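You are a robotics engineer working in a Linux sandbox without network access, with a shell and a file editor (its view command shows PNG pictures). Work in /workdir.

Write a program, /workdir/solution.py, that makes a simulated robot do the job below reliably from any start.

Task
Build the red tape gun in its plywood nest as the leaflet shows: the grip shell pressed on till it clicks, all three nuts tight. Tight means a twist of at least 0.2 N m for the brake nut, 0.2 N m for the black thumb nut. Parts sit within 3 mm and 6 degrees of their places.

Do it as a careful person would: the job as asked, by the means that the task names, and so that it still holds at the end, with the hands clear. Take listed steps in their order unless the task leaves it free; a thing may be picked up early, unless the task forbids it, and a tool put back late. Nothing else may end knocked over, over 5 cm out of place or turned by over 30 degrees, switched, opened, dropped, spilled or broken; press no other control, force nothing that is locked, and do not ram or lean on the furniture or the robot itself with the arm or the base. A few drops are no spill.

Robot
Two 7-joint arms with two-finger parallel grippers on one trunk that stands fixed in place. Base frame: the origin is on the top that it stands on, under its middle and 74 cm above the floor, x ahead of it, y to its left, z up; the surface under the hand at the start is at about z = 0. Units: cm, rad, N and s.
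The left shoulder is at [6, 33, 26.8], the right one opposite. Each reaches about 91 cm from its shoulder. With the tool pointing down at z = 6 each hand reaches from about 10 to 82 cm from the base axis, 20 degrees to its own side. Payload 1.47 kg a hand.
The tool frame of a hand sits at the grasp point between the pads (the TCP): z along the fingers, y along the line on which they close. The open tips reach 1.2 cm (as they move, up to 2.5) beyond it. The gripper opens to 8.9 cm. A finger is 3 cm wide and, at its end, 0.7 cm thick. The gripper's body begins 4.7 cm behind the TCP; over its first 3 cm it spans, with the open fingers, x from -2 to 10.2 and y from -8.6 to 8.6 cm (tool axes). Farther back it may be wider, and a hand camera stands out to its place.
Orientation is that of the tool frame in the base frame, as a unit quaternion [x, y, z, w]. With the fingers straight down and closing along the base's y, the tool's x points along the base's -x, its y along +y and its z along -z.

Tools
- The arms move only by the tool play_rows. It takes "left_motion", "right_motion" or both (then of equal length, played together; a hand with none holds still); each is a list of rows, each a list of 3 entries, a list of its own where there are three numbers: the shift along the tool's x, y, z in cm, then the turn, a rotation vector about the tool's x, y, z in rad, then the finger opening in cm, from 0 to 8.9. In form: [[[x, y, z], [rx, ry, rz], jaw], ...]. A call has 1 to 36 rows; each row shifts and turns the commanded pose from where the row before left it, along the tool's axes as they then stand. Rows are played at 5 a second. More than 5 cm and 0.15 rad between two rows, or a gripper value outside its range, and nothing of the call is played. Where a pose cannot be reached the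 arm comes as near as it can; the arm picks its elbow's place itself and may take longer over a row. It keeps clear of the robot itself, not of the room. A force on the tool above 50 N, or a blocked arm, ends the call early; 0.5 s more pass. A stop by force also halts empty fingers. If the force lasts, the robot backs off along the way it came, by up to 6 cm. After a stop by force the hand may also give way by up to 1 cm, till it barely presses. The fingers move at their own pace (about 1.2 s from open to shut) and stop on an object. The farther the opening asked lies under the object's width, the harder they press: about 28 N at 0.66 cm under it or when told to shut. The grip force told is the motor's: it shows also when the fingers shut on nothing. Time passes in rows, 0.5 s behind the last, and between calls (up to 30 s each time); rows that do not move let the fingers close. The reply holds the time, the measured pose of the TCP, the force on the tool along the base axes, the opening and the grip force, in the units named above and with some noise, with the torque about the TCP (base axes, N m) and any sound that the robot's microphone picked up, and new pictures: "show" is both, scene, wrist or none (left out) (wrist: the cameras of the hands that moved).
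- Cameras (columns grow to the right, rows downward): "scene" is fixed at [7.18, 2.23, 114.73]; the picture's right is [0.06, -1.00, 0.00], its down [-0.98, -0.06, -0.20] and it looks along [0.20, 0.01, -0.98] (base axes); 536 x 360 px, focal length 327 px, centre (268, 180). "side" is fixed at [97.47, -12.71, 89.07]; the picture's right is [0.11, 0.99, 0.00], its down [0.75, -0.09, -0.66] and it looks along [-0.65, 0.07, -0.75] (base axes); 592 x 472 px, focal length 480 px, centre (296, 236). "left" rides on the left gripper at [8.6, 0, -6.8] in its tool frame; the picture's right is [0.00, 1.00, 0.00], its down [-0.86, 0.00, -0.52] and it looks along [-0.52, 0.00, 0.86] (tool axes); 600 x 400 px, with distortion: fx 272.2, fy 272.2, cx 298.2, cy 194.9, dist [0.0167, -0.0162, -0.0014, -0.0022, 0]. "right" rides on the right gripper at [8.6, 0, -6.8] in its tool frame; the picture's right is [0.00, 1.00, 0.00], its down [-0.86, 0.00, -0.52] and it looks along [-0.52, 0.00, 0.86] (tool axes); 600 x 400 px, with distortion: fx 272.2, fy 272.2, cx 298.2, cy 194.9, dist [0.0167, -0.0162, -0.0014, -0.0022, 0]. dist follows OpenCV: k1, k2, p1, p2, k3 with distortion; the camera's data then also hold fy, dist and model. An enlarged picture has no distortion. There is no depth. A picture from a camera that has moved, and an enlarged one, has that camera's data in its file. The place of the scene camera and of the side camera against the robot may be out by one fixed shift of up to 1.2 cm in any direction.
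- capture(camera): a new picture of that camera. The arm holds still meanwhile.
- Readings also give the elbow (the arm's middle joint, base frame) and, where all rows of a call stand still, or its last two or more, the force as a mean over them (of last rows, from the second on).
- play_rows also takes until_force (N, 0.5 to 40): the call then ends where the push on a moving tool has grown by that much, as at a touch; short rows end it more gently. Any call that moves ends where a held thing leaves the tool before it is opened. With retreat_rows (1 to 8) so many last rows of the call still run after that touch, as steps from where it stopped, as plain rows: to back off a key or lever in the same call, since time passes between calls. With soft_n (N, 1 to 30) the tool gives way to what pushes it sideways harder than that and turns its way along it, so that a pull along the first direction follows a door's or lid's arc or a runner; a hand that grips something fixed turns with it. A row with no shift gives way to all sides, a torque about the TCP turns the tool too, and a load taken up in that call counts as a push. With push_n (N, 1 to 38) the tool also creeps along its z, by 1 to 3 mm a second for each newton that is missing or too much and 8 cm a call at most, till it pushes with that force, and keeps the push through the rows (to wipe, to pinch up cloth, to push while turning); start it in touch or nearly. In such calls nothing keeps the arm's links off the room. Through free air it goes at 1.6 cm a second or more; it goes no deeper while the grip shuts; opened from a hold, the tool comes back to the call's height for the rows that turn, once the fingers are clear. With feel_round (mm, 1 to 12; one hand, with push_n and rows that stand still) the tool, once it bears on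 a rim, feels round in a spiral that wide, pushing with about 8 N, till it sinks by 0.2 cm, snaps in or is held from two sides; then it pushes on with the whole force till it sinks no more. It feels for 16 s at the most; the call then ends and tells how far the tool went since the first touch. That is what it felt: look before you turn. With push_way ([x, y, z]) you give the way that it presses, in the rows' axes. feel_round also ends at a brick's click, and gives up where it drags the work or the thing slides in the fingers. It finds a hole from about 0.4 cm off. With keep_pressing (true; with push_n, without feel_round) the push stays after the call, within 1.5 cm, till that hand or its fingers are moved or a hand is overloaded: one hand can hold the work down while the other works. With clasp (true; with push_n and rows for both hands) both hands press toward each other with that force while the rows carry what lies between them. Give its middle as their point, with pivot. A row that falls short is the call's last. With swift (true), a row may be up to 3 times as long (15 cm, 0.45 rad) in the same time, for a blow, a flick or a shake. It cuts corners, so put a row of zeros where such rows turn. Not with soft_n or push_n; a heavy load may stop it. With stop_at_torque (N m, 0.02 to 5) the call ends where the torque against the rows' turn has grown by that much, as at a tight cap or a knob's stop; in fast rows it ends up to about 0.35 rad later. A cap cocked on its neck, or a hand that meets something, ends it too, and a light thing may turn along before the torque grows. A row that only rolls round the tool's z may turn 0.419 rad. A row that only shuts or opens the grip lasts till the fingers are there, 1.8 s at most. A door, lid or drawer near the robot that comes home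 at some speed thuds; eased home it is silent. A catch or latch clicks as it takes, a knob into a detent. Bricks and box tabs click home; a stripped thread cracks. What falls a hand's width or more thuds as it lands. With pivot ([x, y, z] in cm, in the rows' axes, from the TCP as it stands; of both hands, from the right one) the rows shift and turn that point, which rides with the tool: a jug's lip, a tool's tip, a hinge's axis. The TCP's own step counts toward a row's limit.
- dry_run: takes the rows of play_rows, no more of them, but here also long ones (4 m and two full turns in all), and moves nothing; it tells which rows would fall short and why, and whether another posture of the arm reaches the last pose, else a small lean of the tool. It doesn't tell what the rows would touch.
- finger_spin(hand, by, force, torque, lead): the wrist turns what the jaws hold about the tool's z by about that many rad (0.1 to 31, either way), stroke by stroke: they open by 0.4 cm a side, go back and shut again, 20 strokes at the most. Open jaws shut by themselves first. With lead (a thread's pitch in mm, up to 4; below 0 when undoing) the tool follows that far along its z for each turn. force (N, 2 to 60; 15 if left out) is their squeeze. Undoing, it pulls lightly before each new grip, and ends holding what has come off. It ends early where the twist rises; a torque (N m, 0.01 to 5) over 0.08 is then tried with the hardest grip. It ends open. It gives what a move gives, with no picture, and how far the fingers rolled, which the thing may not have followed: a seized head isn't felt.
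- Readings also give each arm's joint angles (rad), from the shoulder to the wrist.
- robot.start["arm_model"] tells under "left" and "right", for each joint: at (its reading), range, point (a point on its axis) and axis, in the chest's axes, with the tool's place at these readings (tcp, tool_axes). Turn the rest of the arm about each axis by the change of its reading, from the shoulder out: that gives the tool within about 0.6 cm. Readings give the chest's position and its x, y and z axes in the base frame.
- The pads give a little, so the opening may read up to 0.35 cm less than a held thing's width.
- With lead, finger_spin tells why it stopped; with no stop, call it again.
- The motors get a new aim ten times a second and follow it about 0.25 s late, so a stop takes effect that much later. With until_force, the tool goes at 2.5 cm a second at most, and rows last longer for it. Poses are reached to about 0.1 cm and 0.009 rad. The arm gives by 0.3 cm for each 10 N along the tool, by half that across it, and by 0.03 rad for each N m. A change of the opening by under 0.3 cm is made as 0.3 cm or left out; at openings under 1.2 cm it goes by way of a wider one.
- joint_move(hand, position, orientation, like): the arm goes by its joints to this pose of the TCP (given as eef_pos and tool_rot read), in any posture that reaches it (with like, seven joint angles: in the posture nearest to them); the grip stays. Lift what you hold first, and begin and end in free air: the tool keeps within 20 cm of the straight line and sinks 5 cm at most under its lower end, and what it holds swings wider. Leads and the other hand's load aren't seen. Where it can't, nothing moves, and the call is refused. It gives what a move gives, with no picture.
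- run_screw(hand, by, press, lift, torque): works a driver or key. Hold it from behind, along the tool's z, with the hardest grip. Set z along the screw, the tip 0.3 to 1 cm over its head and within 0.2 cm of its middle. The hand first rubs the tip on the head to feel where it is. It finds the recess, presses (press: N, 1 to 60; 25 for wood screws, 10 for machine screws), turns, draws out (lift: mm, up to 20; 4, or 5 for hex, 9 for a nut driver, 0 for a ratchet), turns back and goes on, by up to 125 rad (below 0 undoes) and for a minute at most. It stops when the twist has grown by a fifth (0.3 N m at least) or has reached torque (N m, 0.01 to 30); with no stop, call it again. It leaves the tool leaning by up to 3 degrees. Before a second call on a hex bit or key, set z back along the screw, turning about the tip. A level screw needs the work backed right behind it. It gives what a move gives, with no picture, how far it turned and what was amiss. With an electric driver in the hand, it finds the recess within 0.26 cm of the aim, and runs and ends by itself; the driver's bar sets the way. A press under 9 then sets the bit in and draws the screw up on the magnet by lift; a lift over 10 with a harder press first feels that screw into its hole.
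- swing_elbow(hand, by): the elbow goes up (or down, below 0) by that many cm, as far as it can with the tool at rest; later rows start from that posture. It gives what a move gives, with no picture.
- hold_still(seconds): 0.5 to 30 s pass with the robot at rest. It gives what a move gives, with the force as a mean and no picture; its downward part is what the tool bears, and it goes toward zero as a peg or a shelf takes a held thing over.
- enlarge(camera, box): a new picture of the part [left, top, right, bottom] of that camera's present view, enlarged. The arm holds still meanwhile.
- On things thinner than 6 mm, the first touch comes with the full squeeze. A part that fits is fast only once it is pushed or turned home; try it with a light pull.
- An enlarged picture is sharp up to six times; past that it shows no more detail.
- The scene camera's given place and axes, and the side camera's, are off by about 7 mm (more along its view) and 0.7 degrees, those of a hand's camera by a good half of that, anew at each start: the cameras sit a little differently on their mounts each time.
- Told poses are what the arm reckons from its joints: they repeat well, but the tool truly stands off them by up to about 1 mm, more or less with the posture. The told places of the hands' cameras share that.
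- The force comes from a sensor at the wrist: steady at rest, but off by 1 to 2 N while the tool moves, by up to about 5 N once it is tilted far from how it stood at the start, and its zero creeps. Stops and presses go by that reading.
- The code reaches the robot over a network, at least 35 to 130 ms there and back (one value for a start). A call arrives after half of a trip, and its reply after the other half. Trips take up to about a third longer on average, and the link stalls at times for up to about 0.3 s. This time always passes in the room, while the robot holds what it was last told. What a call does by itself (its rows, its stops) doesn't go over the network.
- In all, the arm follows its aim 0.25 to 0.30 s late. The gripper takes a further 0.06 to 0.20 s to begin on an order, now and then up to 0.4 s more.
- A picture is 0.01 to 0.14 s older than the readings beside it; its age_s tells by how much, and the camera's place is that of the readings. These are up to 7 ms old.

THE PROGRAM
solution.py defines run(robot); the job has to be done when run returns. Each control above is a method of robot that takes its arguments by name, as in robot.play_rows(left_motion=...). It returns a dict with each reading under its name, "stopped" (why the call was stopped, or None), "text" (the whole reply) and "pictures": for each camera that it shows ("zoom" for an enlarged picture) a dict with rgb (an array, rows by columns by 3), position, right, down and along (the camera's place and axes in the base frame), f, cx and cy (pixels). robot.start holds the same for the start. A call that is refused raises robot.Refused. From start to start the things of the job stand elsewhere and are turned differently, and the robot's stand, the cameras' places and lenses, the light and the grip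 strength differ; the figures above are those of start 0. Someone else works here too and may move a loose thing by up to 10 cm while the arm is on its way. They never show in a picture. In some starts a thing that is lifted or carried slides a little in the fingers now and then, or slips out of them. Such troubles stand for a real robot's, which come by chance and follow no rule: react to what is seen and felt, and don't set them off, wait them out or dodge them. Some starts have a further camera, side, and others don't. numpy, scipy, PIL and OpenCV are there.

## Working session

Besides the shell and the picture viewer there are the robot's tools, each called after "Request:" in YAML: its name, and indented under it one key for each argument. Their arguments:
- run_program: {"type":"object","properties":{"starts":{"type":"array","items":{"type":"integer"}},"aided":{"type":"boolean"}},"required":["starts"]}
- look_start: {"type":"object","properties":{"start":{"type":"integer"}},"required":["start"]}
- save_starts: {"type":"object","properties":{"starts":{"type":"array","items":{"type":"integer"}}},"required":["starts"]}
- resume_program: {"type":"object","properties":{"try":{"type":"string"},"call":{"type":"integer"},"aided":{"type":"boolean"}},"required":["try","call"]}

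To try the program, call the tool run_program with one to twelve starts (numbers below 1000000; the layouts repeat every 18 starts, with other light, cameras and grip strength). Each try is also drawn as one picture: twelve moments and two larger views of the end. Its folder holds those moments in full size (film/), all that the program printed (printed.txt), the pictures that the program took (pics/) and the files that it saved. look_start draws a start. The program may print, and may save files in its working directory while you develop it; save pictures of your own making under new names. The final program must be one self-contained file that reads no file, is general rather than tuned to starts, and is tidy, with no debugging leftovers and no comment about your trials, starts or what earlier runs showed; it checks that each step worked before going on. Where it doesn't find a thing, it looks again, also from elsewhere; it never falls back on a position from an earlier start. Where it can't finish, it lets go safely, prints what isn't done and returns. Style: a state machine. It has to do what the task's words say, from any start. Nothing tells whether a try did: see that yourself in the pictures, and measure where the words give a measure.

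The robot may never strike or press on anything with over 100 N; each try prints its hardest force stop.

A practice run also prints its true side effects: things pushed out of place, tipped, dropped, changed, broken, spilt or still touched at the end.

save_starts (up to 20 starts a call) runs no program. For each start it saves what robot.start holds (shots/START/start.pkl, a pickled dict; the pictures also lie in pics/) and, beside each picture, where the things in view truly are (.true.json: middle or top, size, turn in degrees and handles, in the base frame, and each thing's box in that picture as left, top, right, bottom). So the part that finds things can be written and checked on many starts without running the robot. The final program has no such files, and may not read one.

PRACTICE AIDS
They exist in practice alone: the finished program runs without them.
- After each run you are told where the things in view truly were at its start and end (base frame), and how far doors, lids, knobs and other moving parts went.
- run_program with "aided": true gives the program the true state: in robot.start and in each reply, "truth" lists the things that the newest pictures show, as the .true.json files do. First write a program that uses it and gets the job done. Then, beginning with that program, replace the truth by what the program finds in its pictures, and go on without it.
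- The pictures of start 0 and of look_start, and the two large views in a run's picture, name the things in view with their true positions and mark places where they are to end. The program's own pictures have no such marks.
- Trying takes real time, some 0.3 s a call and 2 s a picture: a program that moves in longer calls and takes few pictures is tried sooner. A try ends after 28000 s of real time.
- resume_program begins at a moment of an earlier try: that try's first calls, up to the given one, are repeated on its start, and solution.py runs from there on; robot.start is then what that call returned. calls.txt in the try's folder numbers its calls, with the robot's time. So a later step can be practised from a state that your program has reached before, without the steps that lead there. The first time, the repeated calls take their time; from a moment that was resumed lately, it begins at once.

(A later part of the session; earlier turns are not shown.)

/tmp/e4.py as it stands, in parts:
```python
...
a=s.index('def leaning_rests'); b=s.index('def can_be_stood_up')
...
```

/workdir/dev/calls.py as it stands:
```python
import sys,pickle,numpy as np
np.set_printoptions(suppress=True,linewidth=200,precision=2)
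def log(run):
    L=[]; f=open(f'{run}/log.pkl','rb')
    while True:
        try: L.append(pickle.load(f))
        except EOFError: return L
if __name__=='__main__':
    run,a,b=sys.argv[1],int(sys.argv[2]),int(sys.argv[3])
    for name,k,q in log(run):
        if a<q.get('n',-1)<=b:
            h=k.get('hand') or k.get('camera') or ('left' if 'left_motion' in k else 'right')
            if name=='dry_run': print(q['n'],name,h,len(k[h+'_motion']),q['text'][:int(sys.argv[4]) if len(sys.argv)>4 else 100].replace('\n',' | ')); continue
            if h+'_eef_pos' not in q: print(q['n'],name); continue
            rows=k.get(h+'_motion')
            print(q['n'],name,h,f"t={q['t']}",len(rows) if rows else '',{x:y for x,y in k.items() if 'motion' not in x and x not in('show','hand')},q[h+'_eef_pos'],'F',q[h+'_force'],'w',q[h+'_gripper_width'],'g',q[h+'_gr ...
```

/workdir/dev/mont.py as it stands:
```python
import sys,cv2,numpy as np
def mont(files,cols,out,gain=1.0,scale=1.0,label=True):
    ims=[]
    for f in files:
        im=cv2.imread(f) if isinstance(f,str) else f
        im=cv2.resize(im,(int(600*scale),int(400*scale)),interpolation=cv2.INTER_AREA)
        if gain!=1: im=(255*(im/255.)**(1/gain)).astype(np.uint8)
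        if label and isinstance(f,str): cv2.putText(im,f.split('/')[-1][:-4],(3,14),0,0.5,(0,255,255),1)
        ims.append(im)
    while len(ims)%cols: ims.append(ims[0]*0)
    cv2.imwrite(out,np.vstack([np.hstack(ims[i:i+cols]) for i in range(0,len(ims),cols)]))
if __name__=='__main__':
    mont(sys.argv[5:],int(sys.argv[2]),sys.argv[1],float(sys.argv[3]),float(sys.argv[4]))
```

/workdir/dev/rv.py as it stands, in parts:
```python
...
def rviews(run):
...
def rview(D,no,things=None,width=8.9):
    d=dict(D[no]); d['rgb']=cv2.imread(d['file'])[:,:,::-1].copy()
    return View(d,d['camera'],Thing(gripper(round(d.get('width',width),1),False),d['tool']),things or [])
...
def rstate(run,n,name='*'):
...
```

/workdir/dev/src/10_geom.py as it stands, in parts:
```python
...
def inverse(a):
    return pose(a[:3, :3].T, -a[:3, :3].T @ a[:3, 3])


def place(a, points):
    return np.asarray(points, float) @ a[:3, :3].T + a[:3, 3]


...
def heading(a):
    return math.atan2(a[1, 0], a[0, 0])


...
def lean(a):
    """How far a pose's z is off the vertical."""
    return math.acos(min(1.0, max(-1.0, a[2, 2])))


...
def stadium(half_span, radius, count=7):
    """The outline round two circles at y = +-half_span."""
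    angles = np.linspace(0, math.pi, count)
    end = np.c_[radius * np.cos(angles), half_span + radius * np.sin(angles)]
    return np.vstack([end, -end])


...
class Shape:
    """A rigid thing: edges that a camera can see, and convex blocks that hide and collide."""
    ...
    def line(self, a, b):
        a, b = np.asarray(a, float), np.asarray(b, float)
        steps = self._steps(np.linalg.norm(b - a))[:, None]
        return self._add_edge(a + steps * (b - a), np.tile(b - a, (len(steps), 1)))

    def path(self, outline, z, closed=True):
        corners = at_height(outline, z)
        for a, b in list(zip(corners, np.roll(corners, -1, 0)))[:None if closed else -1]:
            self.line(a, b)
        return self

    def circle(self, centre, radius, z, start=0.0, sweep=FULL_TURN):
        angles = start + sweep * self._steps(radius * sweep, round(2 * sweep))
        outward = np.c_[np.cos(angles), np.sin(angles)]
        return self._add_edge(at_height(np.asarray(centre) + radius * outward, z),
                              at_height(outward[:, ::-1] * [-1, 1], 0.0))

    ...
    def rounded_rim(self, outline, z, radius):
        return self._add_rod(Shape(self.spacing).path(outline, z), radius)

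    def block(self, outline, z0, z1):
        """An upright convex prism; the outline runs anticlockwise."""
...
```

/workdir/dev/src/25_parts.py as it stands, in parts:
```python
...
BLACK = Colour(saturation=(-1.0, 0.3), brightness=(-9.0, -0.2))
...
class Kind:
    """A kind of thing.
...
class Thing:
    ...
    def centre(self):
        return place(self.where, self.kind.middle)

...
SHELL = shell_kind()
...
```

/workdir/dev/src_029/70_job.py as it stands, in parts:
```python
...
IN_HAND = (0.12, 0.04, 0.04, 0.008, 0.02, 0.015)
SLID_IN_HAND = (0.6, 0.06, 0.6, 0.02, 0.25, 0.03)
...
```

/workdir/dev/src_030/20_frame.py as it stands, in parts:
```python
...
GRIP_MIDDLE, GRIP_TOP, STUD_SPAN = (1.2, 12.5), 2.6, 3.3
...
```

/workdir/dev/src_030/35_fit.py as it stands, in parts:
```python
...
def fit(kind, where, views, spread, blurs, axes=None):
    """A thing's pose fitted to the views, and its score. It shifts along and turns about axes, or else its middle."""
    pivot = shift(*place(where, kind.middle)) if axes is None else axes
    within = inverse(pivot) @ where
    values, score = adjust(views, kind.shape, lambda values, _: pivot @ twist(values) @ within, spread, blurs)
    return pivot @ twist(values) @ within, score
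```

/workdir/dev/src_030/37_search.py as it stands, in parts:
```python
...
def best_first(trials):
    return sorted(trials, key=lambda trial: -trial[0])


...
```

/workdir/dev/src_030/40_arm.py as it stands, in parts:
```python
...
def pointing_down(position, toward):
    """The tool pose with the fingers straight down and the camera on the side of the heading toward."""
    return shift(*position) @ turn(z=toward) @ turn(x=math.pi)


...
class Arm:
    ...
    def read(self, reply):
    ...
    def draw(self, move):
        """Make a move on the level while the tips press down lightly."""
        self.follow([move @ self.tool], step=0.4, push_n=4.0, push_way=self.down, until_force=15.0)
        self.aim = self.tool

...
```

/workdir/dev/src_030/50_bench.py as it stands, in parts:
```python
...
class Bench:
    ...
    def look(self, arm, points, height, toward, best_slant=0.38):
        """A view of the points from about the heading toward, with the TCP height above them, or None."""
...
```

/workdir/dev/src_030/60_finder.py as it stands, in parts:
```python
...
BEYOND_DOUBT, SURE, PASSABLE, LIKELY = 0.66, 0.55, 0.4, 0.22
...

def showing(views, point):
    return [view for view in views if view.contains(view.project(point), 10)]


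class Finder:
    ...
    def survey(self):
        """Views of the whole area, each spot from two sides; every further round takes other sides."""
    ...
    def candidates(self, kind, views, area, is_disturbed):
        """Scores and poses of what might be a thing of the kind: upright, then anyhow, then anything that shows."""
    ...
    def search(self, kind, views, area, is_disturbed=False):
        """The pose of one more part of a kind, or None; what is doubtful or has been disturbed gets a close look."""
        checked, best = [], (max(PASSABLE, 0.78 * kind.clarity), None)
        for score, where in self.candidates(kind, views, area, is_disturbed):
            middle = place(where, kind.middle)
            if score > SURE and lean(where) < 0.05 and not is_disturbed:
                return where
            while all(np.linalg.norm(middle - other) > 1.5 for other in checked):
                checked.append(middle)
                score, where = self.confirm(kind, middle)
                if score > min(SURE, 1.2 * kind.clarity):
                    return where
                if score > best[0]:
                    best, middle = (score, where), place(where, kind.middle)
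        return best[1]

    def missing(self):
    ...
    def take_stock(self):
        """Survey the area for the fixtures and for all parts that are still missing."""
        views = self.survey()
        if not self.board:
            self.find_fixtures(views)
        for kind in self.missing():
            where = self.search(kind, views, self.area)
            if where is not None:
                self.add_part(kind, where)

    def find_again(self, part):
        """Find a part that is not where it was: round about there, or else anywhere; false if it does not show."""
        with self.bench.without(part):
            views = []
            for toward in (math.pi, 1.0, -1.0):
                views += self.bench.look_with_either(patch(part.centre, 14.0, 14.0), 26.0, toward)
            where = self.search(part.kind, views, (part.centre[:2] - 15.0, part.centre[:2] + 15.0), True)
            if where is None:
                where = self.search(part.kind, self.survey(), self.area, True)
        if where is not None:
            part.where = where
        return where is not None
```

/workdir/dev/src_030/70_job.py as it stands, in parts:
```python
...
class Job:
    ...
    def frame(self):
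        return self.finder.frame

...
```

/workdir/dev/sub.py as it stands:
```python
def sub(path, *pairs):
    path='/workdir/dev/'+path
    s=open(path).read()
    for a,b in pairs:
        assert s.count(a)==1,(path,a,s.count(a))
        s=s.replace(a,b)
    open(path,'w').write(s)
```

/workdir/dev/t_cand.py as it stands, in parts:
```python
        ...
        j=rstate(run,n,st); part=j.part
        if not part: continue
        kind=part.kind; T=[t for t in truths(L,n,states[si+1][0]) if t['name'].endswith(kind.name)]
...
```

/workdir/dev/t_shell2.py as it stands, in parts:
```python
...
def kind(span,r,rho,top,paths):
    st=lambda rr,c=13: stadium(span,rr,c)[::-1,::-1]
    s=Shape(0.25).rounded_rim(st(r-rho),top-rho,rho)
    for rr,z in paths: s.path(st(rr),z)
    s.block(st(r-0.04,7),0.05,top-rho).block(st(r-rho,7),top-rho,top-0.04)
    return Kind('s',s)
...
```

```bash
cd /workdir; echo $PYTHONPATH; cat dev/lib.py | head; (python /tmp/t_ident_shell.py runs/025_start* runs/026_start* > /tmp/i1.txt 2>&1 ; tail -3 /tmp/i1.txt)
```

```text
import sys,glob; sys.path.insert(0,'/workdir/dev')
for _f in sorted(glob.glob('/workdir/dev/src/*.py')): exec(compile(open(_f).read(),_f,'exec'))
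from pio import *
from mont import mont
def toolpose(r,h): return pose(Rotation.from_quat(r[h+'_tool_rot']).as_matrix(),r[h+'_eef_pos'])
def canvas(view,up=1):
    im=np.clip(255*(view.rgb/255)**0.75,0,255).astype(np.uint8)[:,:,::-1].copy()
    return cv2.resize(im,None,fx=up,fy=up) if up!=1 else im
def draw(view,shape,where,up=1,im=None,col=(0,255,0)):
    if im is None: im=canvas(view,up)
026_start15 v57 3 grip shell TRUE ([37.9, -32.9, 2.0], 13) old 0.65 new 0.66 rel 1.57 ([38.0, -32.9, 2.0], 13) err 0.15 9s
026_start15 v65 3 grip shell TRUE ([32.7, -10.2, 3.7], 0) old 0.67 new 0.67 rel 1.59 ([32.8, -10.2, 3.7], 2) err 0.08 10s
026_start15 v73 3 grip shell TRUE ([29.2, -10.5, 2.3], 0) old 0.64 new 0.63 rel 1.51 ([29.3, -10.4, 2.3], 0) err 0.14 10s
```

```bash
cd /workdir; python /tmp/t_ident_shell.py runs/028_start* runs/029_start* runs/024_start13 > /tmp/i2.txt 2>&1; cat /tmp/i1.txt /tmp/i2.txt | cut -c1-150 | sed 's/grip shell//'
```

```text
025_start10 v60 3  TRUE ([21.0, -54.7, 0.9], 0) old 0.74 new 0.71 rel 1.69 ([21.0, -54.7, 0.9], 0) err 0.05 7s
025_start10 v68 3  TRUE ([20.8, -55.7, 0.9], 0) old 0.0 new 0.70 rel 1.66 ([20.8, -55.6, 0.9], 0) err 0.09 7s
025_start10 v71 3  none None old 0.0 new 0.44 rel 1.05 ([23.1, -56.3, 0.9], 2)  7s
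025_start10 v92 3  none None old 0.0 new 0.28 rel 0.66 ([6.8, 41.3, 4.6], 118)  8s
025_start10 v95 3  none None old 0.0 new 0.24 rel 0.58 ([9.5, 40.9, 4.9], 67)  7s
025_start2 v91 3  TRUE ([36.4, -2.8, 2.2], 179) old 0.73 new 0.59 rel 1.41 ([36.4, -2.8, 2.2], 178) err 0.06 10s
025_start2 v100 3  TRUE ([58.4, -42.4, 0.9], 180) old 0.78 new 0.63 rel 1.50 ([58.4, -42.4, 0.9], 179) err 0.05 8s
025_start2 v110 3  TRUE ([55.4, -37.5, 0.9], 0) old 0.62 new 0.65 rel 1.54 ([55.4, -37.5, 1.0], 2) err 0.08 8s
025_start2 v118 3  TRUE ([34.6, -24.4, 1.7], 10) old 0.66 new 0.56 rel 1.32 ([34.6, -24.3, 1.8], 15) err 0.15 7s
025_start4 v69 3  none None old 0.0 new 0.27 rel 0.64 ([20.3, -8.1, 5.1], 68)  7s
025_start4 v72 3  TRUE ([36.9, -1.0, 4.9], 73) old 0.0 new 0.64 rel 1.52 ([36.9, -1.1, 4.9], 73) err 0.07 9s
025_start5 v69 3  TRUE ([57.3, -57.1, 0.9], 0) old 0.71 new 0.72 rel 1.70 ([57.3, -57.1, 0.9], 2) err 0.06 8s
026_start0 v42 3  TRUE ([34.8, -37.7, 0.9], 0) old 0.63 new 0.63 rel 1.50 ([34.8, -37.6, 0.9], 0) err 0.06 8s
026_start0 v50 3  TRUE ([38.9, -5.2, 2.3], 180) old 0.67 new 0.60 rel 1.42 ([38.9, -5.1, 2.3], 179) err 0.08 9s
026_start11 v66 3  none None old 0.72 new 0.68 rel 1.63 ([53.5, -30.2, 0.9], 180)  8s
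026_start11 v76 3  TRUE ([52.3, -35.1, 0.9], 0) old 0.8 new 0.71 rel 1.69 ([52.4, -35.1, 0.9], 0) err 0.07 9s
026_start11 v84 3  TRUE ([52.4, -21.2, 0.9], 0) old 0.68 new 0.66 rel 1.57 ([52.4, -21.2, 1.0], 4) err 0.10 9s
026_start11 v92 3  TRUE ([48.9, -5.0, 0.9], 0) old 0.62 new 0.60 rel 1.43 ([48.9, -5.0, 0.9], 0) err 0.03 9s
026_start12 v120 3  TRUE ([24.7, -16.9, 0.9], 0) old 0.69 new 0.65 rel 1.56 ([24.6, -16.9, 0.9], 0) err 0.07 8s
026_start12 v128 3  TRUE ([24.0, -8.1, 1.7], 90) old 0.6 new 0.54 rel 1.29 ([23.9, -8.1, 1.7], 91) err 0.07 8s
026_start15 v57 3  TRUE ([37.9, -32.9, 2.0], 13) old 0.65 new 0.66 rel 1.57 ([38.0, -32.9, 2.0], 13) err 0.15 9s
026_start15 v65 3  TRUE ([32.7, -10.2, 3.7], 0) old 0.67 new 0.67 rel 1.59 ([32.8, -10.2, 3.7], 2) err 0.08 10s
026_start15 v73 3  TRUE ([29.2, -10.5, 2.3], 0) old 0.64 new 0.63 rel 1.51 ([29.3, -10.4, 2.3], 0) err 0.14 10s
028_start20 v60 3  TRUE ([21.5, 10.5, 0.9], 0) old 0.61 new 0.63 rel 1.50 ([21.6, 10.5, 0.9], 0) err 0.06 8s
028_start22 v69 3  TRUE ([41.2, -40.2, 0.9], 180) old 0.67 new 0.58 rel 1.37 ([41.1, -40.1, 0.9], 180) err 0.12 7s
028_start22 v78 3  TRUE ([54.8, -36.1, 0.9], 0) old 0.57 new 0.65 rel 1.55 ([54.8, -36.0, 0.8], 0) err 0.12 8s
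028_start23 v72 3  TRUE ([61.9, -48.5, 0.9], 0) old 0.64 new 0.60 rel 1.43 ([62.0, -48.4, 0.9], 0) err 0.12 8s
028_start26 v54 3  TRUE ([24.7, 39.8, 3.0], 153) old 0.62 new 0.59 rel 1.41 ([24.7, 39.7, 3.0], 153) err 0.07 8s
029_start18 v62 3  TRUE ([13.9, 8.4, 0.9], 0) old 0.66 new 0.63 rel 1.49 ([14.0, 8.4, 1.0], 3) err 0.13 8s
029_start28 v68 3  TRUE ([14.0, 7.6, 0.9], 0) old 0.54 new 0.50 rel 1.18 ([14.0, 7.6, 0.9], 0) err 0.05 8s
029_start29 v54 3  TRUE ([56.5, -34.8, 0.9], 0) old 0.61 new 0.62 rel 1.48 ([56.5, -34.9, 0.9], 0) err 0.09 8s
029_start44 v45 3  TRUE ([34.5, 4.1, 1.7], 90) old 0.67 new 0.69 rel 1.65 ([34.5, 4.0, 1.7], 90) err 0.07 8s
029_start44 v54 3  TRUE ([53.6, 17.9, 1.7], 90) old 0.64 new 0.56 rel 1.34 ([53.5, 17.9, 1.7], 90) err 0.11 8s
029_start44 v63 3  TRUE ([37.1, -0.6, 1.7], 90) old 0.7 new 0.65 rel 1.54 ([37.0, -0.7, 1.7], 90) err 0.11 8s
029_start44 v72 3  TRUE ([52.0, 17.0, 1.7], 90) old 0.63 new 0.60 rel 1.44 ([52.0, 17.0, 1.7], 90) err 0.04 8s
029_start44 v81 3  TRUE ([39.7, -0.7, 0.9], 0) old 0.69 new 0.74 rel 1.77 ([39.7, -0.7, 1.0], 3) err 0.07 8s
029_start44 v89 3  TRUE ([47.0, 20.4, 0.9], 0) old 0.66 new 0.75 rel 1.80 ([47.0, 20.4, 0.9], 0) err 0.05 9s
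024_start13 v66 3  none None old 0.0 new 0.24 rel 0.58 ([49.6, -27.3, 3.7], 84)  9s
024_start13 v69 3  none None old 0.0 new 0.45 rel 1.08 ([57.2, -22.8, 5.1], 107)  7s
024_start13 v90 3  none None old 0.0 new 0.22 rel 0.52 ([10.1, -44.1, 4.0], 50)  8s
```

```bash
cd /workdir; cat > /tmp/t_handshell.py <<'E'
exec(open('/workdir/dev/rv.py').read())
from calls import log as rlog
def make(ribs,holes,ribsp):
    rim, foot, body, crown = (stadium(4.125, *more)[::-1, ::-1] for more in ((1.3, 13), (1.7, 13), (1.66,), (1.3,)))
    shape = Shape(0.25).rounded_rim(rim, 1.4, 0.4).path(foot, 0.0).block(body, 0.03, 1.4).block(crown, 1.4, 1.76)
    shape.spacing=holes
    shape.circle((STUD_SPAN, 0), 0.4, 0.0).circle((-STUD_SPAN, 0), 0.4, 0.0)
    shape.spacing=ribsp
    if ribs:
        for x in np.arange(-5,6)*0.8:
            for s in (-0.125,0.125): shape.line((x+s,-0.9,ribs),(x+s,0.9,ribs))
    return Kind('s',shape,BLACK,math.pi)
K=[make(0,.25,1),make(1.8,.06,.6),make(1.8,.06,.9)]
ims=[]
for run in sys.argv[1:]:
  D=rviews(run); L={q['n']:q for _,k,q in rlog(run) if 'n' in q}
  for f in sorted(glob.glob(run+'/st_*_align.pkl')):
    n=int(f.split('st_')[1][:4]); j=rstate(run,n,'align'); ids=[d['no'] for d in D if d['state']==n][:1]
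    if not ids or n not in L or j.part.kind is not SHELL: continue
    arm,part=j.arm,j.part; j.bench.things.remove(part); view=rview(D,ids[0],j.bench.things)
    T=[t for t in L[n].get('truth') or [] if part.kind.name in t['name'] and np.linalg.norm(t['centre']-part.centre)<2]
    if not T: continue
    expected=arm.tool@j.pick.hold
    pads = pointing_down((expected @ j.pick.grip.axes)[:3, 3], heading(arm.tool))
    err=lambda w:(place(w,part.kind.middle)-T[0]['centre'])@arm.tool[:3,:3]
    s=f'{run[5:]} {n} tilt {T[0]["tilt"]} exp {err(expected).round(2)}'
    for k in K:
        where, score = fit(k, expected, [view], IN_HAND, (0.12, 0.07, 0.04, 0.025), pads)
        slid, better = fit(k, expected, [view], SLID_IN_HAND, (0.4, 0.25, 0.12, 0.07, 0.04, 0.025), pads)
        w=slid if better>score+0.08 else where
        s+=f' | {score:.2f} {better:.2f} {err(w).round(2)}'
    print(s)
    if n in (178,205): ims.append(draw(view,K[1].shape,where))
mont(ims,'/tmp/a.png') if ims else 0
E
cat dev/mont.py | head -20; python /tmp/t_handshell.py runs/029_start* runs/028_start2[23] runs/024_start* 2>&1 | cut -c1-220
```

```text
import sys,cv2,numpy as np
def mont(files,cols,out,gain=1.0,scale=1.0,label=True):
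    ims=[]
    for f in files:
        im=cv2.imread(f) if isinstance(f,str) else f
        im=cv2.resize(im,(int(600*scale),int(400*scale)),interpolation=cv2.INTER_AREA)
        if gain!=1: im=(255*(im/255.)**(1/gain)).astype(np.uint8)
        if label and isinstance(f,str): cv2.putText(im,f.split('/')[-1][:-4],(3,14),0,0.5,(0,255,255),1)
        ims.append(im)
    while len(ims)%cols: ims.append(ims[0]*0)
    cv2.imwrite(out,np.vstack([np.hstack(ims[i:i+cols]) for i in range(0,len(ims),cols)]))
if __name__=='__main__':
    mont(sys.argv[5:],int(sys.argv[2]),sys.argv[1],float(sys.argv[3]),float(sys.argv[4]))
029_start18 165 tilt 0 exp [-0.18  0.03  0.05] | 0.45 0.46 [-0.19  0.05  0.03] | 0.37 0.38 [-0.19  0.05  0.02] | 0.39 0.40 [-0.19  0.05  0.02]
029_start18 178 tilt 3 exp [ 0.2   0.03 -0.38] | 0.28 0.33 [ 0.15 -0.02 -0.36] | 0.26 0.28 [ 0.26 -0.02 -0.37] | 0.28 0.29 [ 0.26 -0.02 -0.37]
029_start18 227 tilt 3 exp [-0.16  0.13 -0.08] | 0.42 0.50 [-0.12  0.14  0.05] | 0.34 0.43 [-0.12  0.14  0.03] | 0.35 0.44 [-0.12  0.14  0.03]
029_start28 192 tilt 0 exp [-0.   -0.03  0.03] | 0.40 0.40 [-0.04 -0.01  0.03] | 0.32 0.34 [-0.03 -0.01  0.04] | 0.33 0.37 [-0.03 -0.01  0.04]
029_start28 205 tilt 2 exp [ 0.27  0.02 -0.34] | 0.23 0.22 [ 0.2   0.05 -0.32] | 0.22 0.24 [ 0.33 -0.03 -0.32] | 0.22 0.23 [ 0.33 -0.03 -0.33]
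029_start28 251 tilt 0 exp [-0.04 -0.03 -0.02] | 0.44 0.43 [ 0.01  0.01 -0.  ] | 0.35 0.34 [ 0.01  0.01 -0.  ] | 0.39 0.36 [ 0.01  0.01 -0.  ]
029_start29 199 tilt 0 exp [-0.08 -0.02  0.07] | 0.46 0.44 [-0.12 -0.02  0.07] | 0.34 0.34 [-0.12 -0.02  0.07] | 0.36 0.37 [-0.12 -0.02  0.07]
029_start44 358 tilt 6 exp [-0.03  0.03 -0.02] | 0.42 0.46 [-0.05  0.05 -0.  ] | 0.41 0.41 [-0.04  0.05  0.01] | 0.43 0.44 [-0.04  0.05  0.01]
028_start22 297 tilt 3 exp [ 0.21 -0.06 -0.01] | 0.30 0.28 [ 0.08 -0.07 -0.02] | 0.22 0.20 [ 0.14 -0.07 -0.01] | 0.25 0.23 [ 0.09 -0.07 -0.01]
028_start23 287 tilt 0 exp [-0.05  0.03 -0.06] | 0.55 0.51 [ 0.05 -0.01 -0.07] | 0.44 0.33 [ 0.06 -0.01 -0.07] | 0.46 0.34 [ 0.05 -0.01 -0.07]
024_start14 187 tilt 3 exp [-0.02 -0.08 -0.08] | 0.38 0.49 [-0.07 -0.08  0.1 ] | 0.31 0.43 [-0.07 -0.08  0.1 ] | 0.31 0.45 [-0.07 -0.08  0.1 ]
024_start14 199 tilt 3 exp [ 0.09 -0.09 -0.22] | 0.36 0.35 [-0.01 -0.05 -0.18] | 0.29 0.33 [ 0.08 -0.05 -0.17] | 0.30 0.36 [ 0.08 -0.05 -0.17]
024_start16 214 tilt 0 exp [-0.05 -0.03 -0.03] | 0.52 0.53 [-0.04  0.02 -0.06] | 0.40 0.41 [-0.04  0.02 -0.05] | 0.43 0.43 [-0.04  0.02 -0.05]
024_start7 179 tilt 0 exp [-0.05  0.07 -0.  ] | 0.44 0.48 [-0.05  0.06 -0.02] | 0.38 0.40 [-0.04  0.06 -0.03] | 0.39 0.42 [-0.05  0.06 -0.03]
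Traceback (most recent call last):
  File "/tmp/t_handshell.py", line 34, in <module>
    mont(ims,'/tmp/a.png') if ims else 0
    ~~~~^^^^^^^^^^^^^^^^^^
TypeError: mont() missing 1 required positional argument: 'out'
```

```bash
cd /workdir; sed -i "s#mont(ims,'/tmp/a.png')#mont(ims,2,'/tmp/a.png',scale=1.4)#; s#if n in (178,205)#if n in (178,205,165,297)#" /tmp/t_handshell.py; python /tmp/t_handshell.py runs/029_start18 runs/029_start28 runs/028_start22 >/dev/null 2>&1; grep -n -A22 '^\[165 ' runs/029_start18/out.txt | cut -c1-200
```

```text
37:[165 t=396.9 cpu=127] align grip shell
38-   fit grip shell v46 s=0.26 d=[ 0.04  0.02 -0.03] r=[ 0.    -0.004 -0.002]
39-   fit grip shell v46 s=0.43 d=[ 0.33  0.01 -0.4 ] r=[ 0.001  0.041 -0.006]
40-   fit frame v46 s=0.52 d=[ 0.04 -0.06  0.  ] r=[-0.     0.     0.008]
41-   fit frame v46 s=0.55 d=[ 0.12 -0.09 -0.01] r=[-0.001  0.001 -0.004]
42-   fit grip shell v48 s=0.41 d=[ 0.   -0.    0.01] r=[-0.001 -0.003 -0.001]
43-   fit grip shell v48 s=0.40 d=[-0.01 -0.    0.03] r=[-0.004 -0.005  0.   ]
44-   fit frame v48 s=0.53 d=[ 0.03 -0.04 -0.01] r=[ 0.001  0.001 -0.001]
45-   fit frame v48 s=0.52 d=[ 0.03 -0.07 -0.01] r=[ 0.001  0.001 -0.001]
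46-[172 t=400.5 cpu=128] engage grip shell
47-   mv r to z=5.25 err=[0.1  0.11 1.17] rot=[ 0.004 -0.001  0.001] F=[-0.4 -0.3  0.7] w=3.38 TOUCH
48-   FEEL moved [-0.3   0.27 -0.53] in tool axes [ 0.31 -0.31  0.5 ] stopped in row 2 (right hand): it sank and bears again, or is held from two sides; the commanded pose is now t
49-   fit grip shell v50 s=0.41 d=[ 0.02 -0.    0.01] r=[ 0.     0.002 -0.001]
50-   fit grip shell v50 s=0.41 d=[ 0.02 -0.    0.01] r=[ 0.001  0.002 -0.001]
51-TROUBLE grip shell engage the grip shell did not go on
52-Trouble in engage: the grip shell did not go on
53-[175 t=406.6 cpu=128] recover grip shell
54-[176 t=408.5 cpu=128] carry grip shell
55-[178 t=410.2 cpu=128] align grip shell
56-   fit grip shell v51 s=0.41 d=[ 0.01 -0.    0.02] r=[-0.001  0.001 -0.002]
57-   fit grip shell v51 s=0.41 d=[-0.01  0.    0.03] r=[-0.002 -0.001 -0.001]
58-   fit frame v51 s=0.55 d=[-0.03 -0.04 -0.01] r=[0.    0.001 0.005]
59-   fit frame v51 s=0.55 d=[-0.05 -0.04 -0.01] r=[0.001 0.    0.008]
```

View /tmp/a.png

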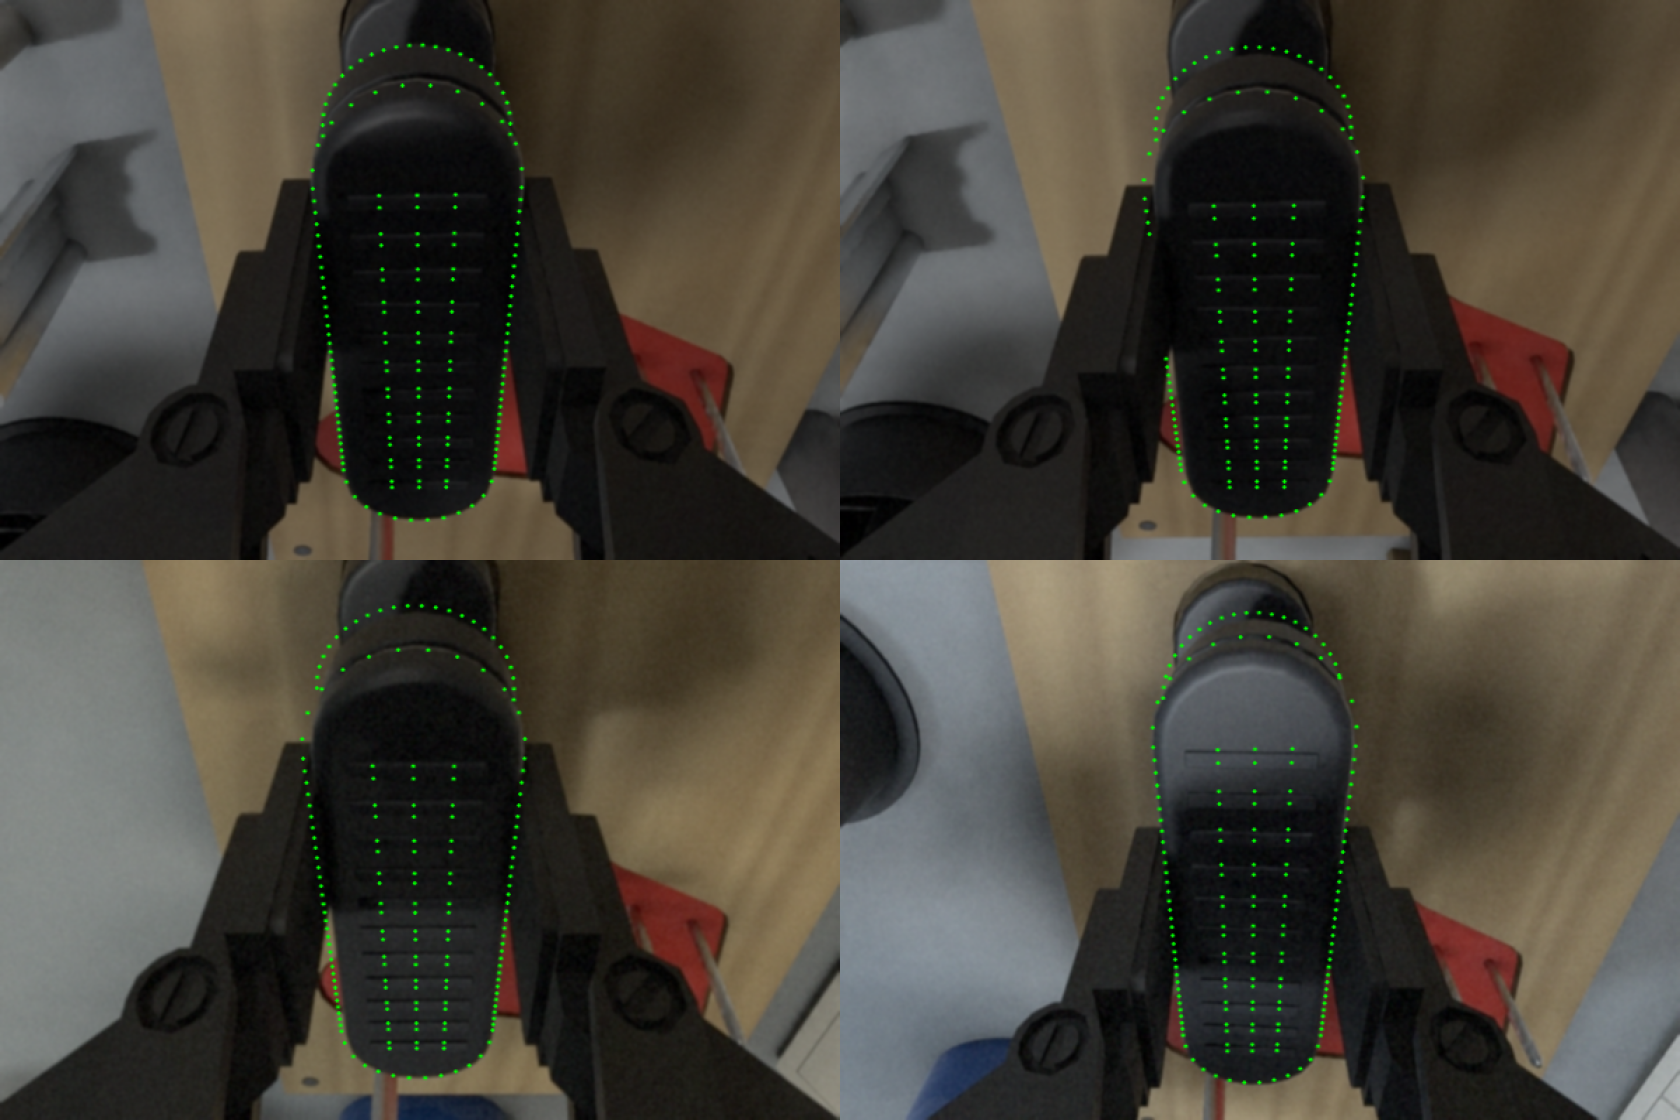

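```bash
cd /workdir/dev; PYTHONPATH=.:$PYTHONPATH python - <<'E'
from sub import sub
sub('src/60_finder.py',('''        """The pose of one more part of a kind, or None; what is doubtful or has been disturbed gets a close look."""
''','''        """The score and the pose (or None) of one more part of a kind; what is doubtful gets a close look."""
'''),
('''            if score > SURE and lean(where) < 0.05 and not is_disturbed:
                return where
''','''            if score > SURE and lean(where) < 0.05 and not is_disturbed:
                return score, where
'''),
('''                if score > min(SURE, 1.2 * kind.clarity):
                    return where
''','''                if is_sure(kind, score):
                    return score, where
'''),
('''        return best[1]
''','''        return best
'''),
('''            where = self.search(kind, views, self.area)
''','''            _, where = self.search(kind, views, self.area)
'''),
('''            where = self.search(part.kind, views, (part.centre[:2] - 15.0, part.centre[:2] + 15.0), True)
            if where is None:
                where = self.search(part.kind, self.survey(), self.area, True)
        if where is not None:
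''','''            trials = [self.search(part.kind, views, (part.centre[:2] - 15.0, part.centre[:2] + 15.0), True)]
            if not is_sure(part.kind, trials[0][0]):
                trials.append(self.search(part.kind, self.survey(), self.area, True))
        _, where = best_first(trials)[0]
        if where is not None:
'''),
('''def showing(views, point):''','''def is_sure(kind, score):
    return score > min(SURE, 1.2 * kind.clarity)


def showing(views, point):'''))
E
cd /workdir; grep -n "search\|confirm" dev/logger.py; sed 's/if not part: continue/if not part or part.kind is not SHELL: continue/' dev/t_cand.py > /tmp/t_cand_shell.py; (python /tmp/t_cand_shell.py runs/025_start* runs/028_start* > /tmp/i1.txt 2>&1 &  python /tmp/t_cand_shell.py runs/026_start* runs/029_start* > /tmp/i2.txt 2>&1; wait); cat /tmp/i1.txt /tmp/i2.txt | cut -c1-170
```

```text
Still running in the background as job /tmp/bash_jobs.1000/aa1dff500b1d (pid 8200).
```

```bash
cd /workdir; cat dev/src/55_grasp.py; awk 'length>120' dev/src/*.py
```

```text
# ---------------------------------------------------------------- where the hand takes a part, and where it lets go

SLOPES = ((0.0,), (0.3, -0.3), (0.45, -0.45), (0.8, -0.8), (0.6, -0.6), (1.0, -1.0))
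STEEPEST = 1.02
RELEASE_PLAY = 0.7
THIN_MARGIN = -0.1
MOST_DROP, MOST_DROP_ON_TABLE = 2.4, 0.5
TIPS_AT = 1.3
LEDGES = {BOARD: (BOARD_OUTLINE, BOARD_TOP), NEST: (NEST_OUTLINE, NEST_TOP)}
STANDS, RIGHTS_ITSELF, LIES_ON_SIDE, LIES_ANYHOW = range(4)
HAND_ATTITUDES = np.array([(turn(x=roll) @ turn(y=pitch) @ UPSIDE_DOWN)[:3, :3] for roll in np.linspace(-0.8, 0.8, 17)
                           for pitch in np.linspace(-1.01, 1.01, 35)])


@dataclass
class Pick:
    """A grip, tilted about the pads' line and set aside along their width; hold is the part's pose in the tool."""
    grip: Grip
    tilt: float
    aside: float
    tool: np.ndarray
    hold: np.ndarray

    @property
    def opening(self):
        return min(OPEN, self.grip.width + self.grip.play)

    @property
    def is_firm(self):
        return self.overlap > min(1.0, 0.6 * np.ptp(self.grip.bearing))

    @property
    def overlap(self):
        """How long a stretch of the part both pads bear on; a staggered grip twists it off their rims."""
        line = np.outer(np.arange(*self.grip.bearing, 0.02), UP)
        points = place(self.hold @ self.grip.axes, [line + (side * self.grip.stagger, 0, 0) for side in (-0.5, 0.5)])
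        behind_tips = fingertip(self.grip.width) - points[..., 2]
        from_rim = np.min([1.5 - np.abs(points[..., 0]), behind_tips, 3.7 - behind_tips], axis=0)
        return 0.02 * (from_rim > 0.1 + 0.4 * abs(self.grip.stagger)).sum(1).min()


@dataclass
class Landing:
    """A part's pose at rest, and how far above it the fingers have to let go."""
    where: np.ndarray
    drop: float


def grasp_of(grip, tilt=0.0, aside=0.0):
    """The tool's pose in the part's axes."""
    return grip.axes @ turn(y=tilt) @ shift(aside, 0.0, grip.depth - fingertip(grip.width))


def is_likely_in_reach(arm, tool):
    """Whether the arm can be expected to take a pose; it keeps off its feet as if the fingers were wide open."""
    if math.pi - lean(tool) > STEEPEST or abs(arm.polar(tool)[3]) > 2.85 or arm.discomfort(tool) > 1.0:
        return False
    hand = place(tool, gripper(OPEN).shape.skin)[:, :2]
    return all(np.linalg.norm(hand - arm.shoulder * [1, side], axis=1).min() > FOOT_RADIUS + 0.3 for side in (1, -1))


def least_lift(bench, arm, tool, opening, margin, most, skip=()):
    """How far the hand has to stay above this pose to keep the margin there and on its way up, or None."""
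    lift = 0.0
    while lift <= most:
        short = margin - bench.room(arm, backed_off(tool, lift), opening, skip)
        if short <= 0.0:
            above = (bench.room(arm, backed_off(tool, lift + rise), opening, skip) for rise in (1.0, 2.5, 5.0, 9.0))
            return lift if all(room >= margin for room in above) else None
        lift += max(0.04, short)
    return None


def strain(bench, arm, tool, opening, skip=()):
    """What speaks against a pose of the hand: a wound-up or straight wrist, a hard reach, and things close by."""
    tight = 0.6 - min(0.6, bench.room(arm, backed_off(tool, 0.6), opening, skip))
    wrist = 0.15 * arm.polar(tool)[3] ** 2 + 4.0 * max(0.0, LEAST_BEND - arm.bend(tool))
    return wrist + 3.5 * arm.discomfort(tool) + 6.0 * tight


def plan_pick(bench, arm, part, where, grip, tilt, aside, caution=1.0):
    """The pick of a part at where that is as deep as the things round it allow; None if that is too shallow.

    A part that is thin or lies on its side needs the tips right down on what it lies on.
    """
    tool = where @ grasp_of(grip, tilt, aside)
    pick = Pick(grip, tilt, aside, tool, inverse(tool) @ where)
    if not is_likely_in_reach(arm, backed_off(tool, 1.0)):
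        return None
    margin = THIN_MARGIN if np.ptp(grip.bearing) < THIN else 0.12 * caution
    most = part.corners[:, 2].max() - Thing(gripper(round(grip.width, 1)), tool).corners[:, 2].min()
    for opening, skip in ((pick.opening, ()), (grip.width, (part,))):
        lift = least_lift(bench, arm, pick.tool, opening, margin, most, skip)
        if lift is None:
            return None
        pick.tool, most = backed_off(pick.tool, lift), most - lift
    pick.hold = inverse(pick.tool) @ where
    if margin > 0.0 and abs(where[2, 2]) < 0.5 and pick.overlap < 1.2:
        pick.tool = backed_off(pick.tool, -min(margin + 0.04, distance(pick.tool, tool)))
        pick.hold = inverse(pick.tool) @ where
    return pick if pick.overlap >= caution * min(0.5, 0.5 * np.ptp(grip.bearing)) else None


def picks(bench, arm, part, slopes):
    """The ways in which the arm might take a part with the fingers at one of these slopes, the best first."""
    kind, options = part.kind, []
    poses = [part.where]
    if not kind.period and 0.05 < lean(part.where) < 3.0:
        poses = [part.where @ turn(z=math.atan2(part.where[2, 1], part.where[2, 0]))]
    if kind.two_way:
        poses.append(kind.turned_over(poses[0])[0])
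        poses = [where for where in poses if lean(where) < 2.2]
    for where, grip in itertools.product(poses, kind.grips):
        ups = (where @ grip.axes)[2, :3]
        if abs(ups[1]) > 0.55 or ups[2] > grip.most_upward:
            continue
        for slope, share in itertools.product(slopes, (0.0, 0.5, -0.5, 1.0, -1.0) if grip.slack else (0.0,)):
            pick = plan_pick(bench, arm, part, where, grip, math.atan2(-ups[0], -ups[2]) + slope, share * grip.slack)
            if pick:
                cost = strain(bench, arm, pick.tool, pick.opening, (part,)) + 0.3 * grip.width + 3 * abs(ups[1])
                cost += 2.0 * abs(grip.stagger)
                cost += 1.5 * abs(pick.aside) + 0.3 * np.linalg.norm((grip.axes[:3, 3] - kind.middle)[:2])
                options.append((cost - 2.0 * min(1.5, pick.overlap), pick))
    return [pick for _, pick in sorted(options, key=lambda option: option[0])]


def landings(bench, arm, part, grip, hold, rests, most_drop):
    """The rests in which the arm might leave a part that it holds in this way, the best first."""
    opening, options = min(OPEN, grip.width + RELEASE_PLAY), []
    for where in rests:
        tool = where @ inverse(hold)
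        if is_likely_in_reach(arm, tool):
            drop = least_lift(bench, arm, tool, opening, 0.17, most_drop, (part,))
            if drop is not None:
                cost = drop + strain(bench, arm, backed_off(tool, drop), opening, (part,))
                options.append((cost, Landing(where, drop)))
    return [landing for _, landing in sorted(options, key=lambda option: option[0])]


def turned_alike(kind, where):
    """The poses that look like this one."""
    period = kind.period if kind.period > 1.0 else FULL_TURN / 24
    return [where @ turn(z=angle) for angle in np.arange(0.0, FULL_TURN - 0.01, period)]


def table_rest(kind, grip, hold):
    """The best way to leave a part that is held in this way on the table: its grade, and the pose at the origin."""
    attitudes = np.array([np.eye(3), *(HAND_ATTITUDES @ hold[:3, :3])])
    ups = attitudes[:, 2]
    leans = np.arccos(np.clip(ups[:, 2], -1.0, 1.0))
    further = unit(ups * [1, 1, 0]) * np.sin(leans + 0.4)[:, None] + np.outer(np.cos(leans + 0.4), UP)
    heights, further_heights = (((kind.middle - kind.shape.corners) @ way.T).max(0) for way in (ups, further))
    hand = Thing(gripper(round(min(OPEN, grip.width + RELEASE_PLAY), 1)), inverse(hold))
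    drops = np.maximum(0.0, 0.2 - heights - ((hand.corners - kind.middle) @ ups.T).min(0))
    is_on_side = np.abs(leans - math.pi / 2) < 0.3
    grades = np.select([leans < 0.01, (leans < 1.25) & (further_heights > heights), is_on_side],
                       [STANDS, RIGHTS_ITSELF, LIES_ON_SIDE], LIES_ANYHOW)
    is_awkward = (drops > MOST_DROP_ON_TABLE) | (-ups @ hold[2, :3] < math.cos(STEEPEST))
    best = np.argmin(100 * is_awkward + 20 * grades + heights + drops)
    return grades[best], kind.resting(attitudes[best])


def rests_on_edges(rest, ledge):
    """The poses in which a lying blade has only its top end on a board, and the move by which it tips off from there.

    It then leans on the edge with its foot on the table, so that there is room under it for the pads.
    """
    outline, top = LEDGES[ledge.kind]
    level, rests = shift(TIPS_AT) @ turn(z=math.pi - math.atan2(rest[1, 2], rest[0, 2])) @ rest, []
    for a, b in zip(outline, np.roll(outline, -1, 0)):
        edge = ledge.where @ shift(*a, top) @ turn(z=math.atan2(a[0] - b[0], b[1] - a[1]))
        rests += [edge @ shift(y=along) @ level for along in np.arange(4.0, np.linalg.norm(b - a) - 3.9, 2.5)]
    return rests, inverse(level) @ turn(y=math.asin(top / level[0, 3])) @ level


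def can_be_stood_up(bench, kind, where):
    """Whether one firm pick would do to get a part from this pose on to its foot."""
    return any(pick.is_firm and arm.bend(pick.tool) > 0.0 and table_rest(kind, pick.grip, pick.hold)[0] == STANDS
               for slopes in SLOPES[1:4] for arm in bench.arms
               for pick in picks(bench, arm, Thing(kind, where), slopes))


def settled(part):
    """A leaning part's pose once it has come down on the side that is lowest."""
    ups = part.where[2, :3]
    axis = np.abs(ups).argmax()
    level = turn(*np.cross(np.sign(ups[axis]) * part.where[:3, axis], UP)) @ part.where
    return shift(*part.centre[:2]) @ part.kind.resting(level, part.corners[:, 2].min())


def drags(bench, part):
    """Ways to draw a part into the open with the shut fingers on its top, the best first: (arm, first pose, move)."""
    tips, options = shift(*part.centre[:2], part.corners[:, 2].max()), []
    tools = [tips @ turn(z=toward) @ turn(x=math.pi) @ turn(y=tilt) @ shift(z=-fingertip(0.0))
             for tilt in (0.0, 0.4, -0.4) for toward in np.arange(12) * FULL_TURN / 12]
    with bench.without(part):
        for length, way in itertools.product((3, 6, 9), ring((0, 0), 1.0, 12)):
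            moves = [shift(*(along * way)) for along in range(length + 1)]
            passing = [Thing(part.kind, shift(z=0.3) @ move @ part.where) for move in moves[1:]]
            if min(map(bench.clearance, passing)) < -0.05:
                continue
            last = Thing(part.kind, moves[-2] @ settled(part))
            cost = length + 4.0 * min(arm.discomfort(moves[-1] @ tools[0]) for arm in bench.arms)
            cost += 10.0 * (bench.clearance(Thing(part.kind, shift(z=0.4) @ last.where)) < 0.0)
            cost += 10.0 * (not any(picks(bench, arm, last, SLOPES[0]) for arm in bench.arms))
            for arm in bench.arms:
                clear = (tool for tool in sorted(tools, key=arm.discomfort) if all(
                    is_likely_in_reach(arm, move @ tool) and bench.room(arm, move @ tool, 0.0) > 0.1 for move in moves))
                options += [(cost + strain(bench, arm, tool, 0.0), arm, tool, moves[-1])
                            for tool in itertools.islice(clear, 3)]
    return [option[1:] for option in sorted(options, key=lambda option: option[0])]
```

```bash
cat /tmp/bash_jobs.1000/aa1dff500b1d/stdout /tmp/bash_jobs.1000/aa1dff500b1d/stderr
```

```text
025_start10 196 grip shell [21.0, -54.7, 0.9] 0 0.55@0.1 HIT 14s
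025_start10 226 grip shell [20.8, -55.7, 0.9] 0 0.58@0.1 HIT 13s
025_start2 298 grip shell [36.4, -2.8, 2.2] 179 0.65@0.1 HIT 23s
025_start2 331 grip shell [58.4, -42.4, 0.9] 180 0.64@0.0 HIT 13s
025_start2 366 grip shell [55.4, -37.5, 0.9] 0 0.56@0.0 HIT 1s
025_start2 398 grip shell [34.6, -24.4, 1.7] 10 0.59@21.8 0.47@0.2 HIT 63s
025_start4 237 grip shell [36.9, -1.0, 4.9] 73 0.52@0.1 HIT 114s
025_start5 225 grip shell [57.3, -57.1, 0.9] 0 0.62@0.1 HIT 10s
028_start20 199 grip shell [21.5, 10.5, 0.9] 0 0.62@0.0 HIT 1s
028_start22 234 grip shell [41.2, -40.2, 0.9] 180 0.66@0.1 HIT 15s
028_start22 268 grip shell [54.8, -36.1, 0.9] 0 0.56@0.2 HIT 1s
028_start23 228 grip shell [61.9, -48.5, 0.9] 0 0.58@0.2 HIT 1s
028_start26 197 grip shell [24.7, 39.8, 3.0] 153 0.69@0.1 HIT 15s
026_start0 137 grip shell [34.8, -37.7, 0.9] 0 0.51@0.1 HIT 117s
026_start0 169 grip shell [38.9, -5.2, 2.3] 180 0.58@0.1 HIT 24s
026_start11 247 grip shell [52.3, -35.1, 0.9] 0 0.59@0.1 HIT 13s
026_start11 279 grip shell [52.4, -21.2, 0.9] 0 0.54@0.2 HIT 61s
026_start11 311 grip shell [48.9, -5.0, 0.9] 0 0.61@27.3 0.57@10.1 0.53@0.2 HIT 91s
026_start12 433 grip shell [24.7, -16.9, 0.9] 0 0.55@0.1 HIT 1s
026_start12 465 grip shell [24.0, -8.1, 1.7] 90 0.65@0.1 HIT 13s
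026_start15 186 grip shell [37.9, -32.9, 2.0] 13 0.56@11.7 0.53@0.2 HIT 85s
026_start15 218 grip shell [32.7, -10.2, 3.7] 0 0.57@18.6 0.70@14.8 0.56@17.3 0.57@17.7 0.65@17.6 0.47@0.2 HIT 88s
026_start15 250 grip shell [29.2, -10.5, 2.3] 0 0.63@0.3 HIT 18s
029_start18 195 grip shell [13.9, 8.4, 0.9] 0 0.52@0.1 HIT 43s
029_start28 222 grip shell [14.0, 7.6, 0.9] 0 0.47@1.2 HIT 46s
029_start29 170 grip shell [56.5, -34.8, 0.9] 0 0.62@0.1 HIT 1s
029_start44 165 grip shell [34.5, 4.1, 1.7] 90 0.60@0.1 HIT 11s
029_start44 198 grip shell [53.6, 17.9, 1.7] 90 0.65@0.1 HIT 9s
029_start44 231 grip shell [37.1, -0.6, 1.7] 90 0.66@0.1 HIT 14s
029_start44 265 grip shell [52.0, 17.0, 1.7] 90 0.57@15.6 0.66@15.3 0.59@0.1 HIT 19s
029_start44 298 grip shell [39.7, -0.7, 0.9] 0 0.67@0.0 HIT 1s
029_start44 329 grip shell [47.0, 20.4, 0.9] 0 0.64@0.1 HIT 0s
```

```bash
cd /workdir; cat > /tmp/t_fp.py <<'E'
exec(open('/workdir/dev/t_ident.py').read().split("if __name__")[0])
ims=[]
for run,n in (('runs/029_start44',265),('runs/026_start15',218)):
    D=rviews(run); j=rstate(run,n,'seek'); part=j.part; j.bench.things.remove(part)
    views=[rview(D,i,j.bench.things) for i in [d['no'] for d in D if d['state']==n][:3]]
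    for k,(s,w) in enumerate(j.finder.candidates(SHELL,views,(part.centre[:2]-15,part.centre[:2]+15),True)):
        c=place(w,SHELL.middle); print(run,round(s,2),c.round(1),round(math.degrees(lean(w))),place(inverse(j.frame.where),c).round(1),flush=True)
        for v in views: ims.append(draw(v,SHELL.shape,w))
        if k==1: break
mont(ims,3,'/tmp/a.png')
E
python /tmp/t_fp.py
```

```text
runs/029_start44 0.57 [67.1 20.9  3.2] 78 [ 40.5 -11.7   3.2]
runs/029_start44 0.66 [67.1 15.3  3.1] 78 [ 40.5 -17.3   3.1]
runs/026_start15 0.57 [50.7 -5.6  3. ] 109 [19.3 17.1  3. ]
runs/026_start15 0.7 [ 47.1 -13.6   2.3] 78 [15.6  9.1  2.3]
```

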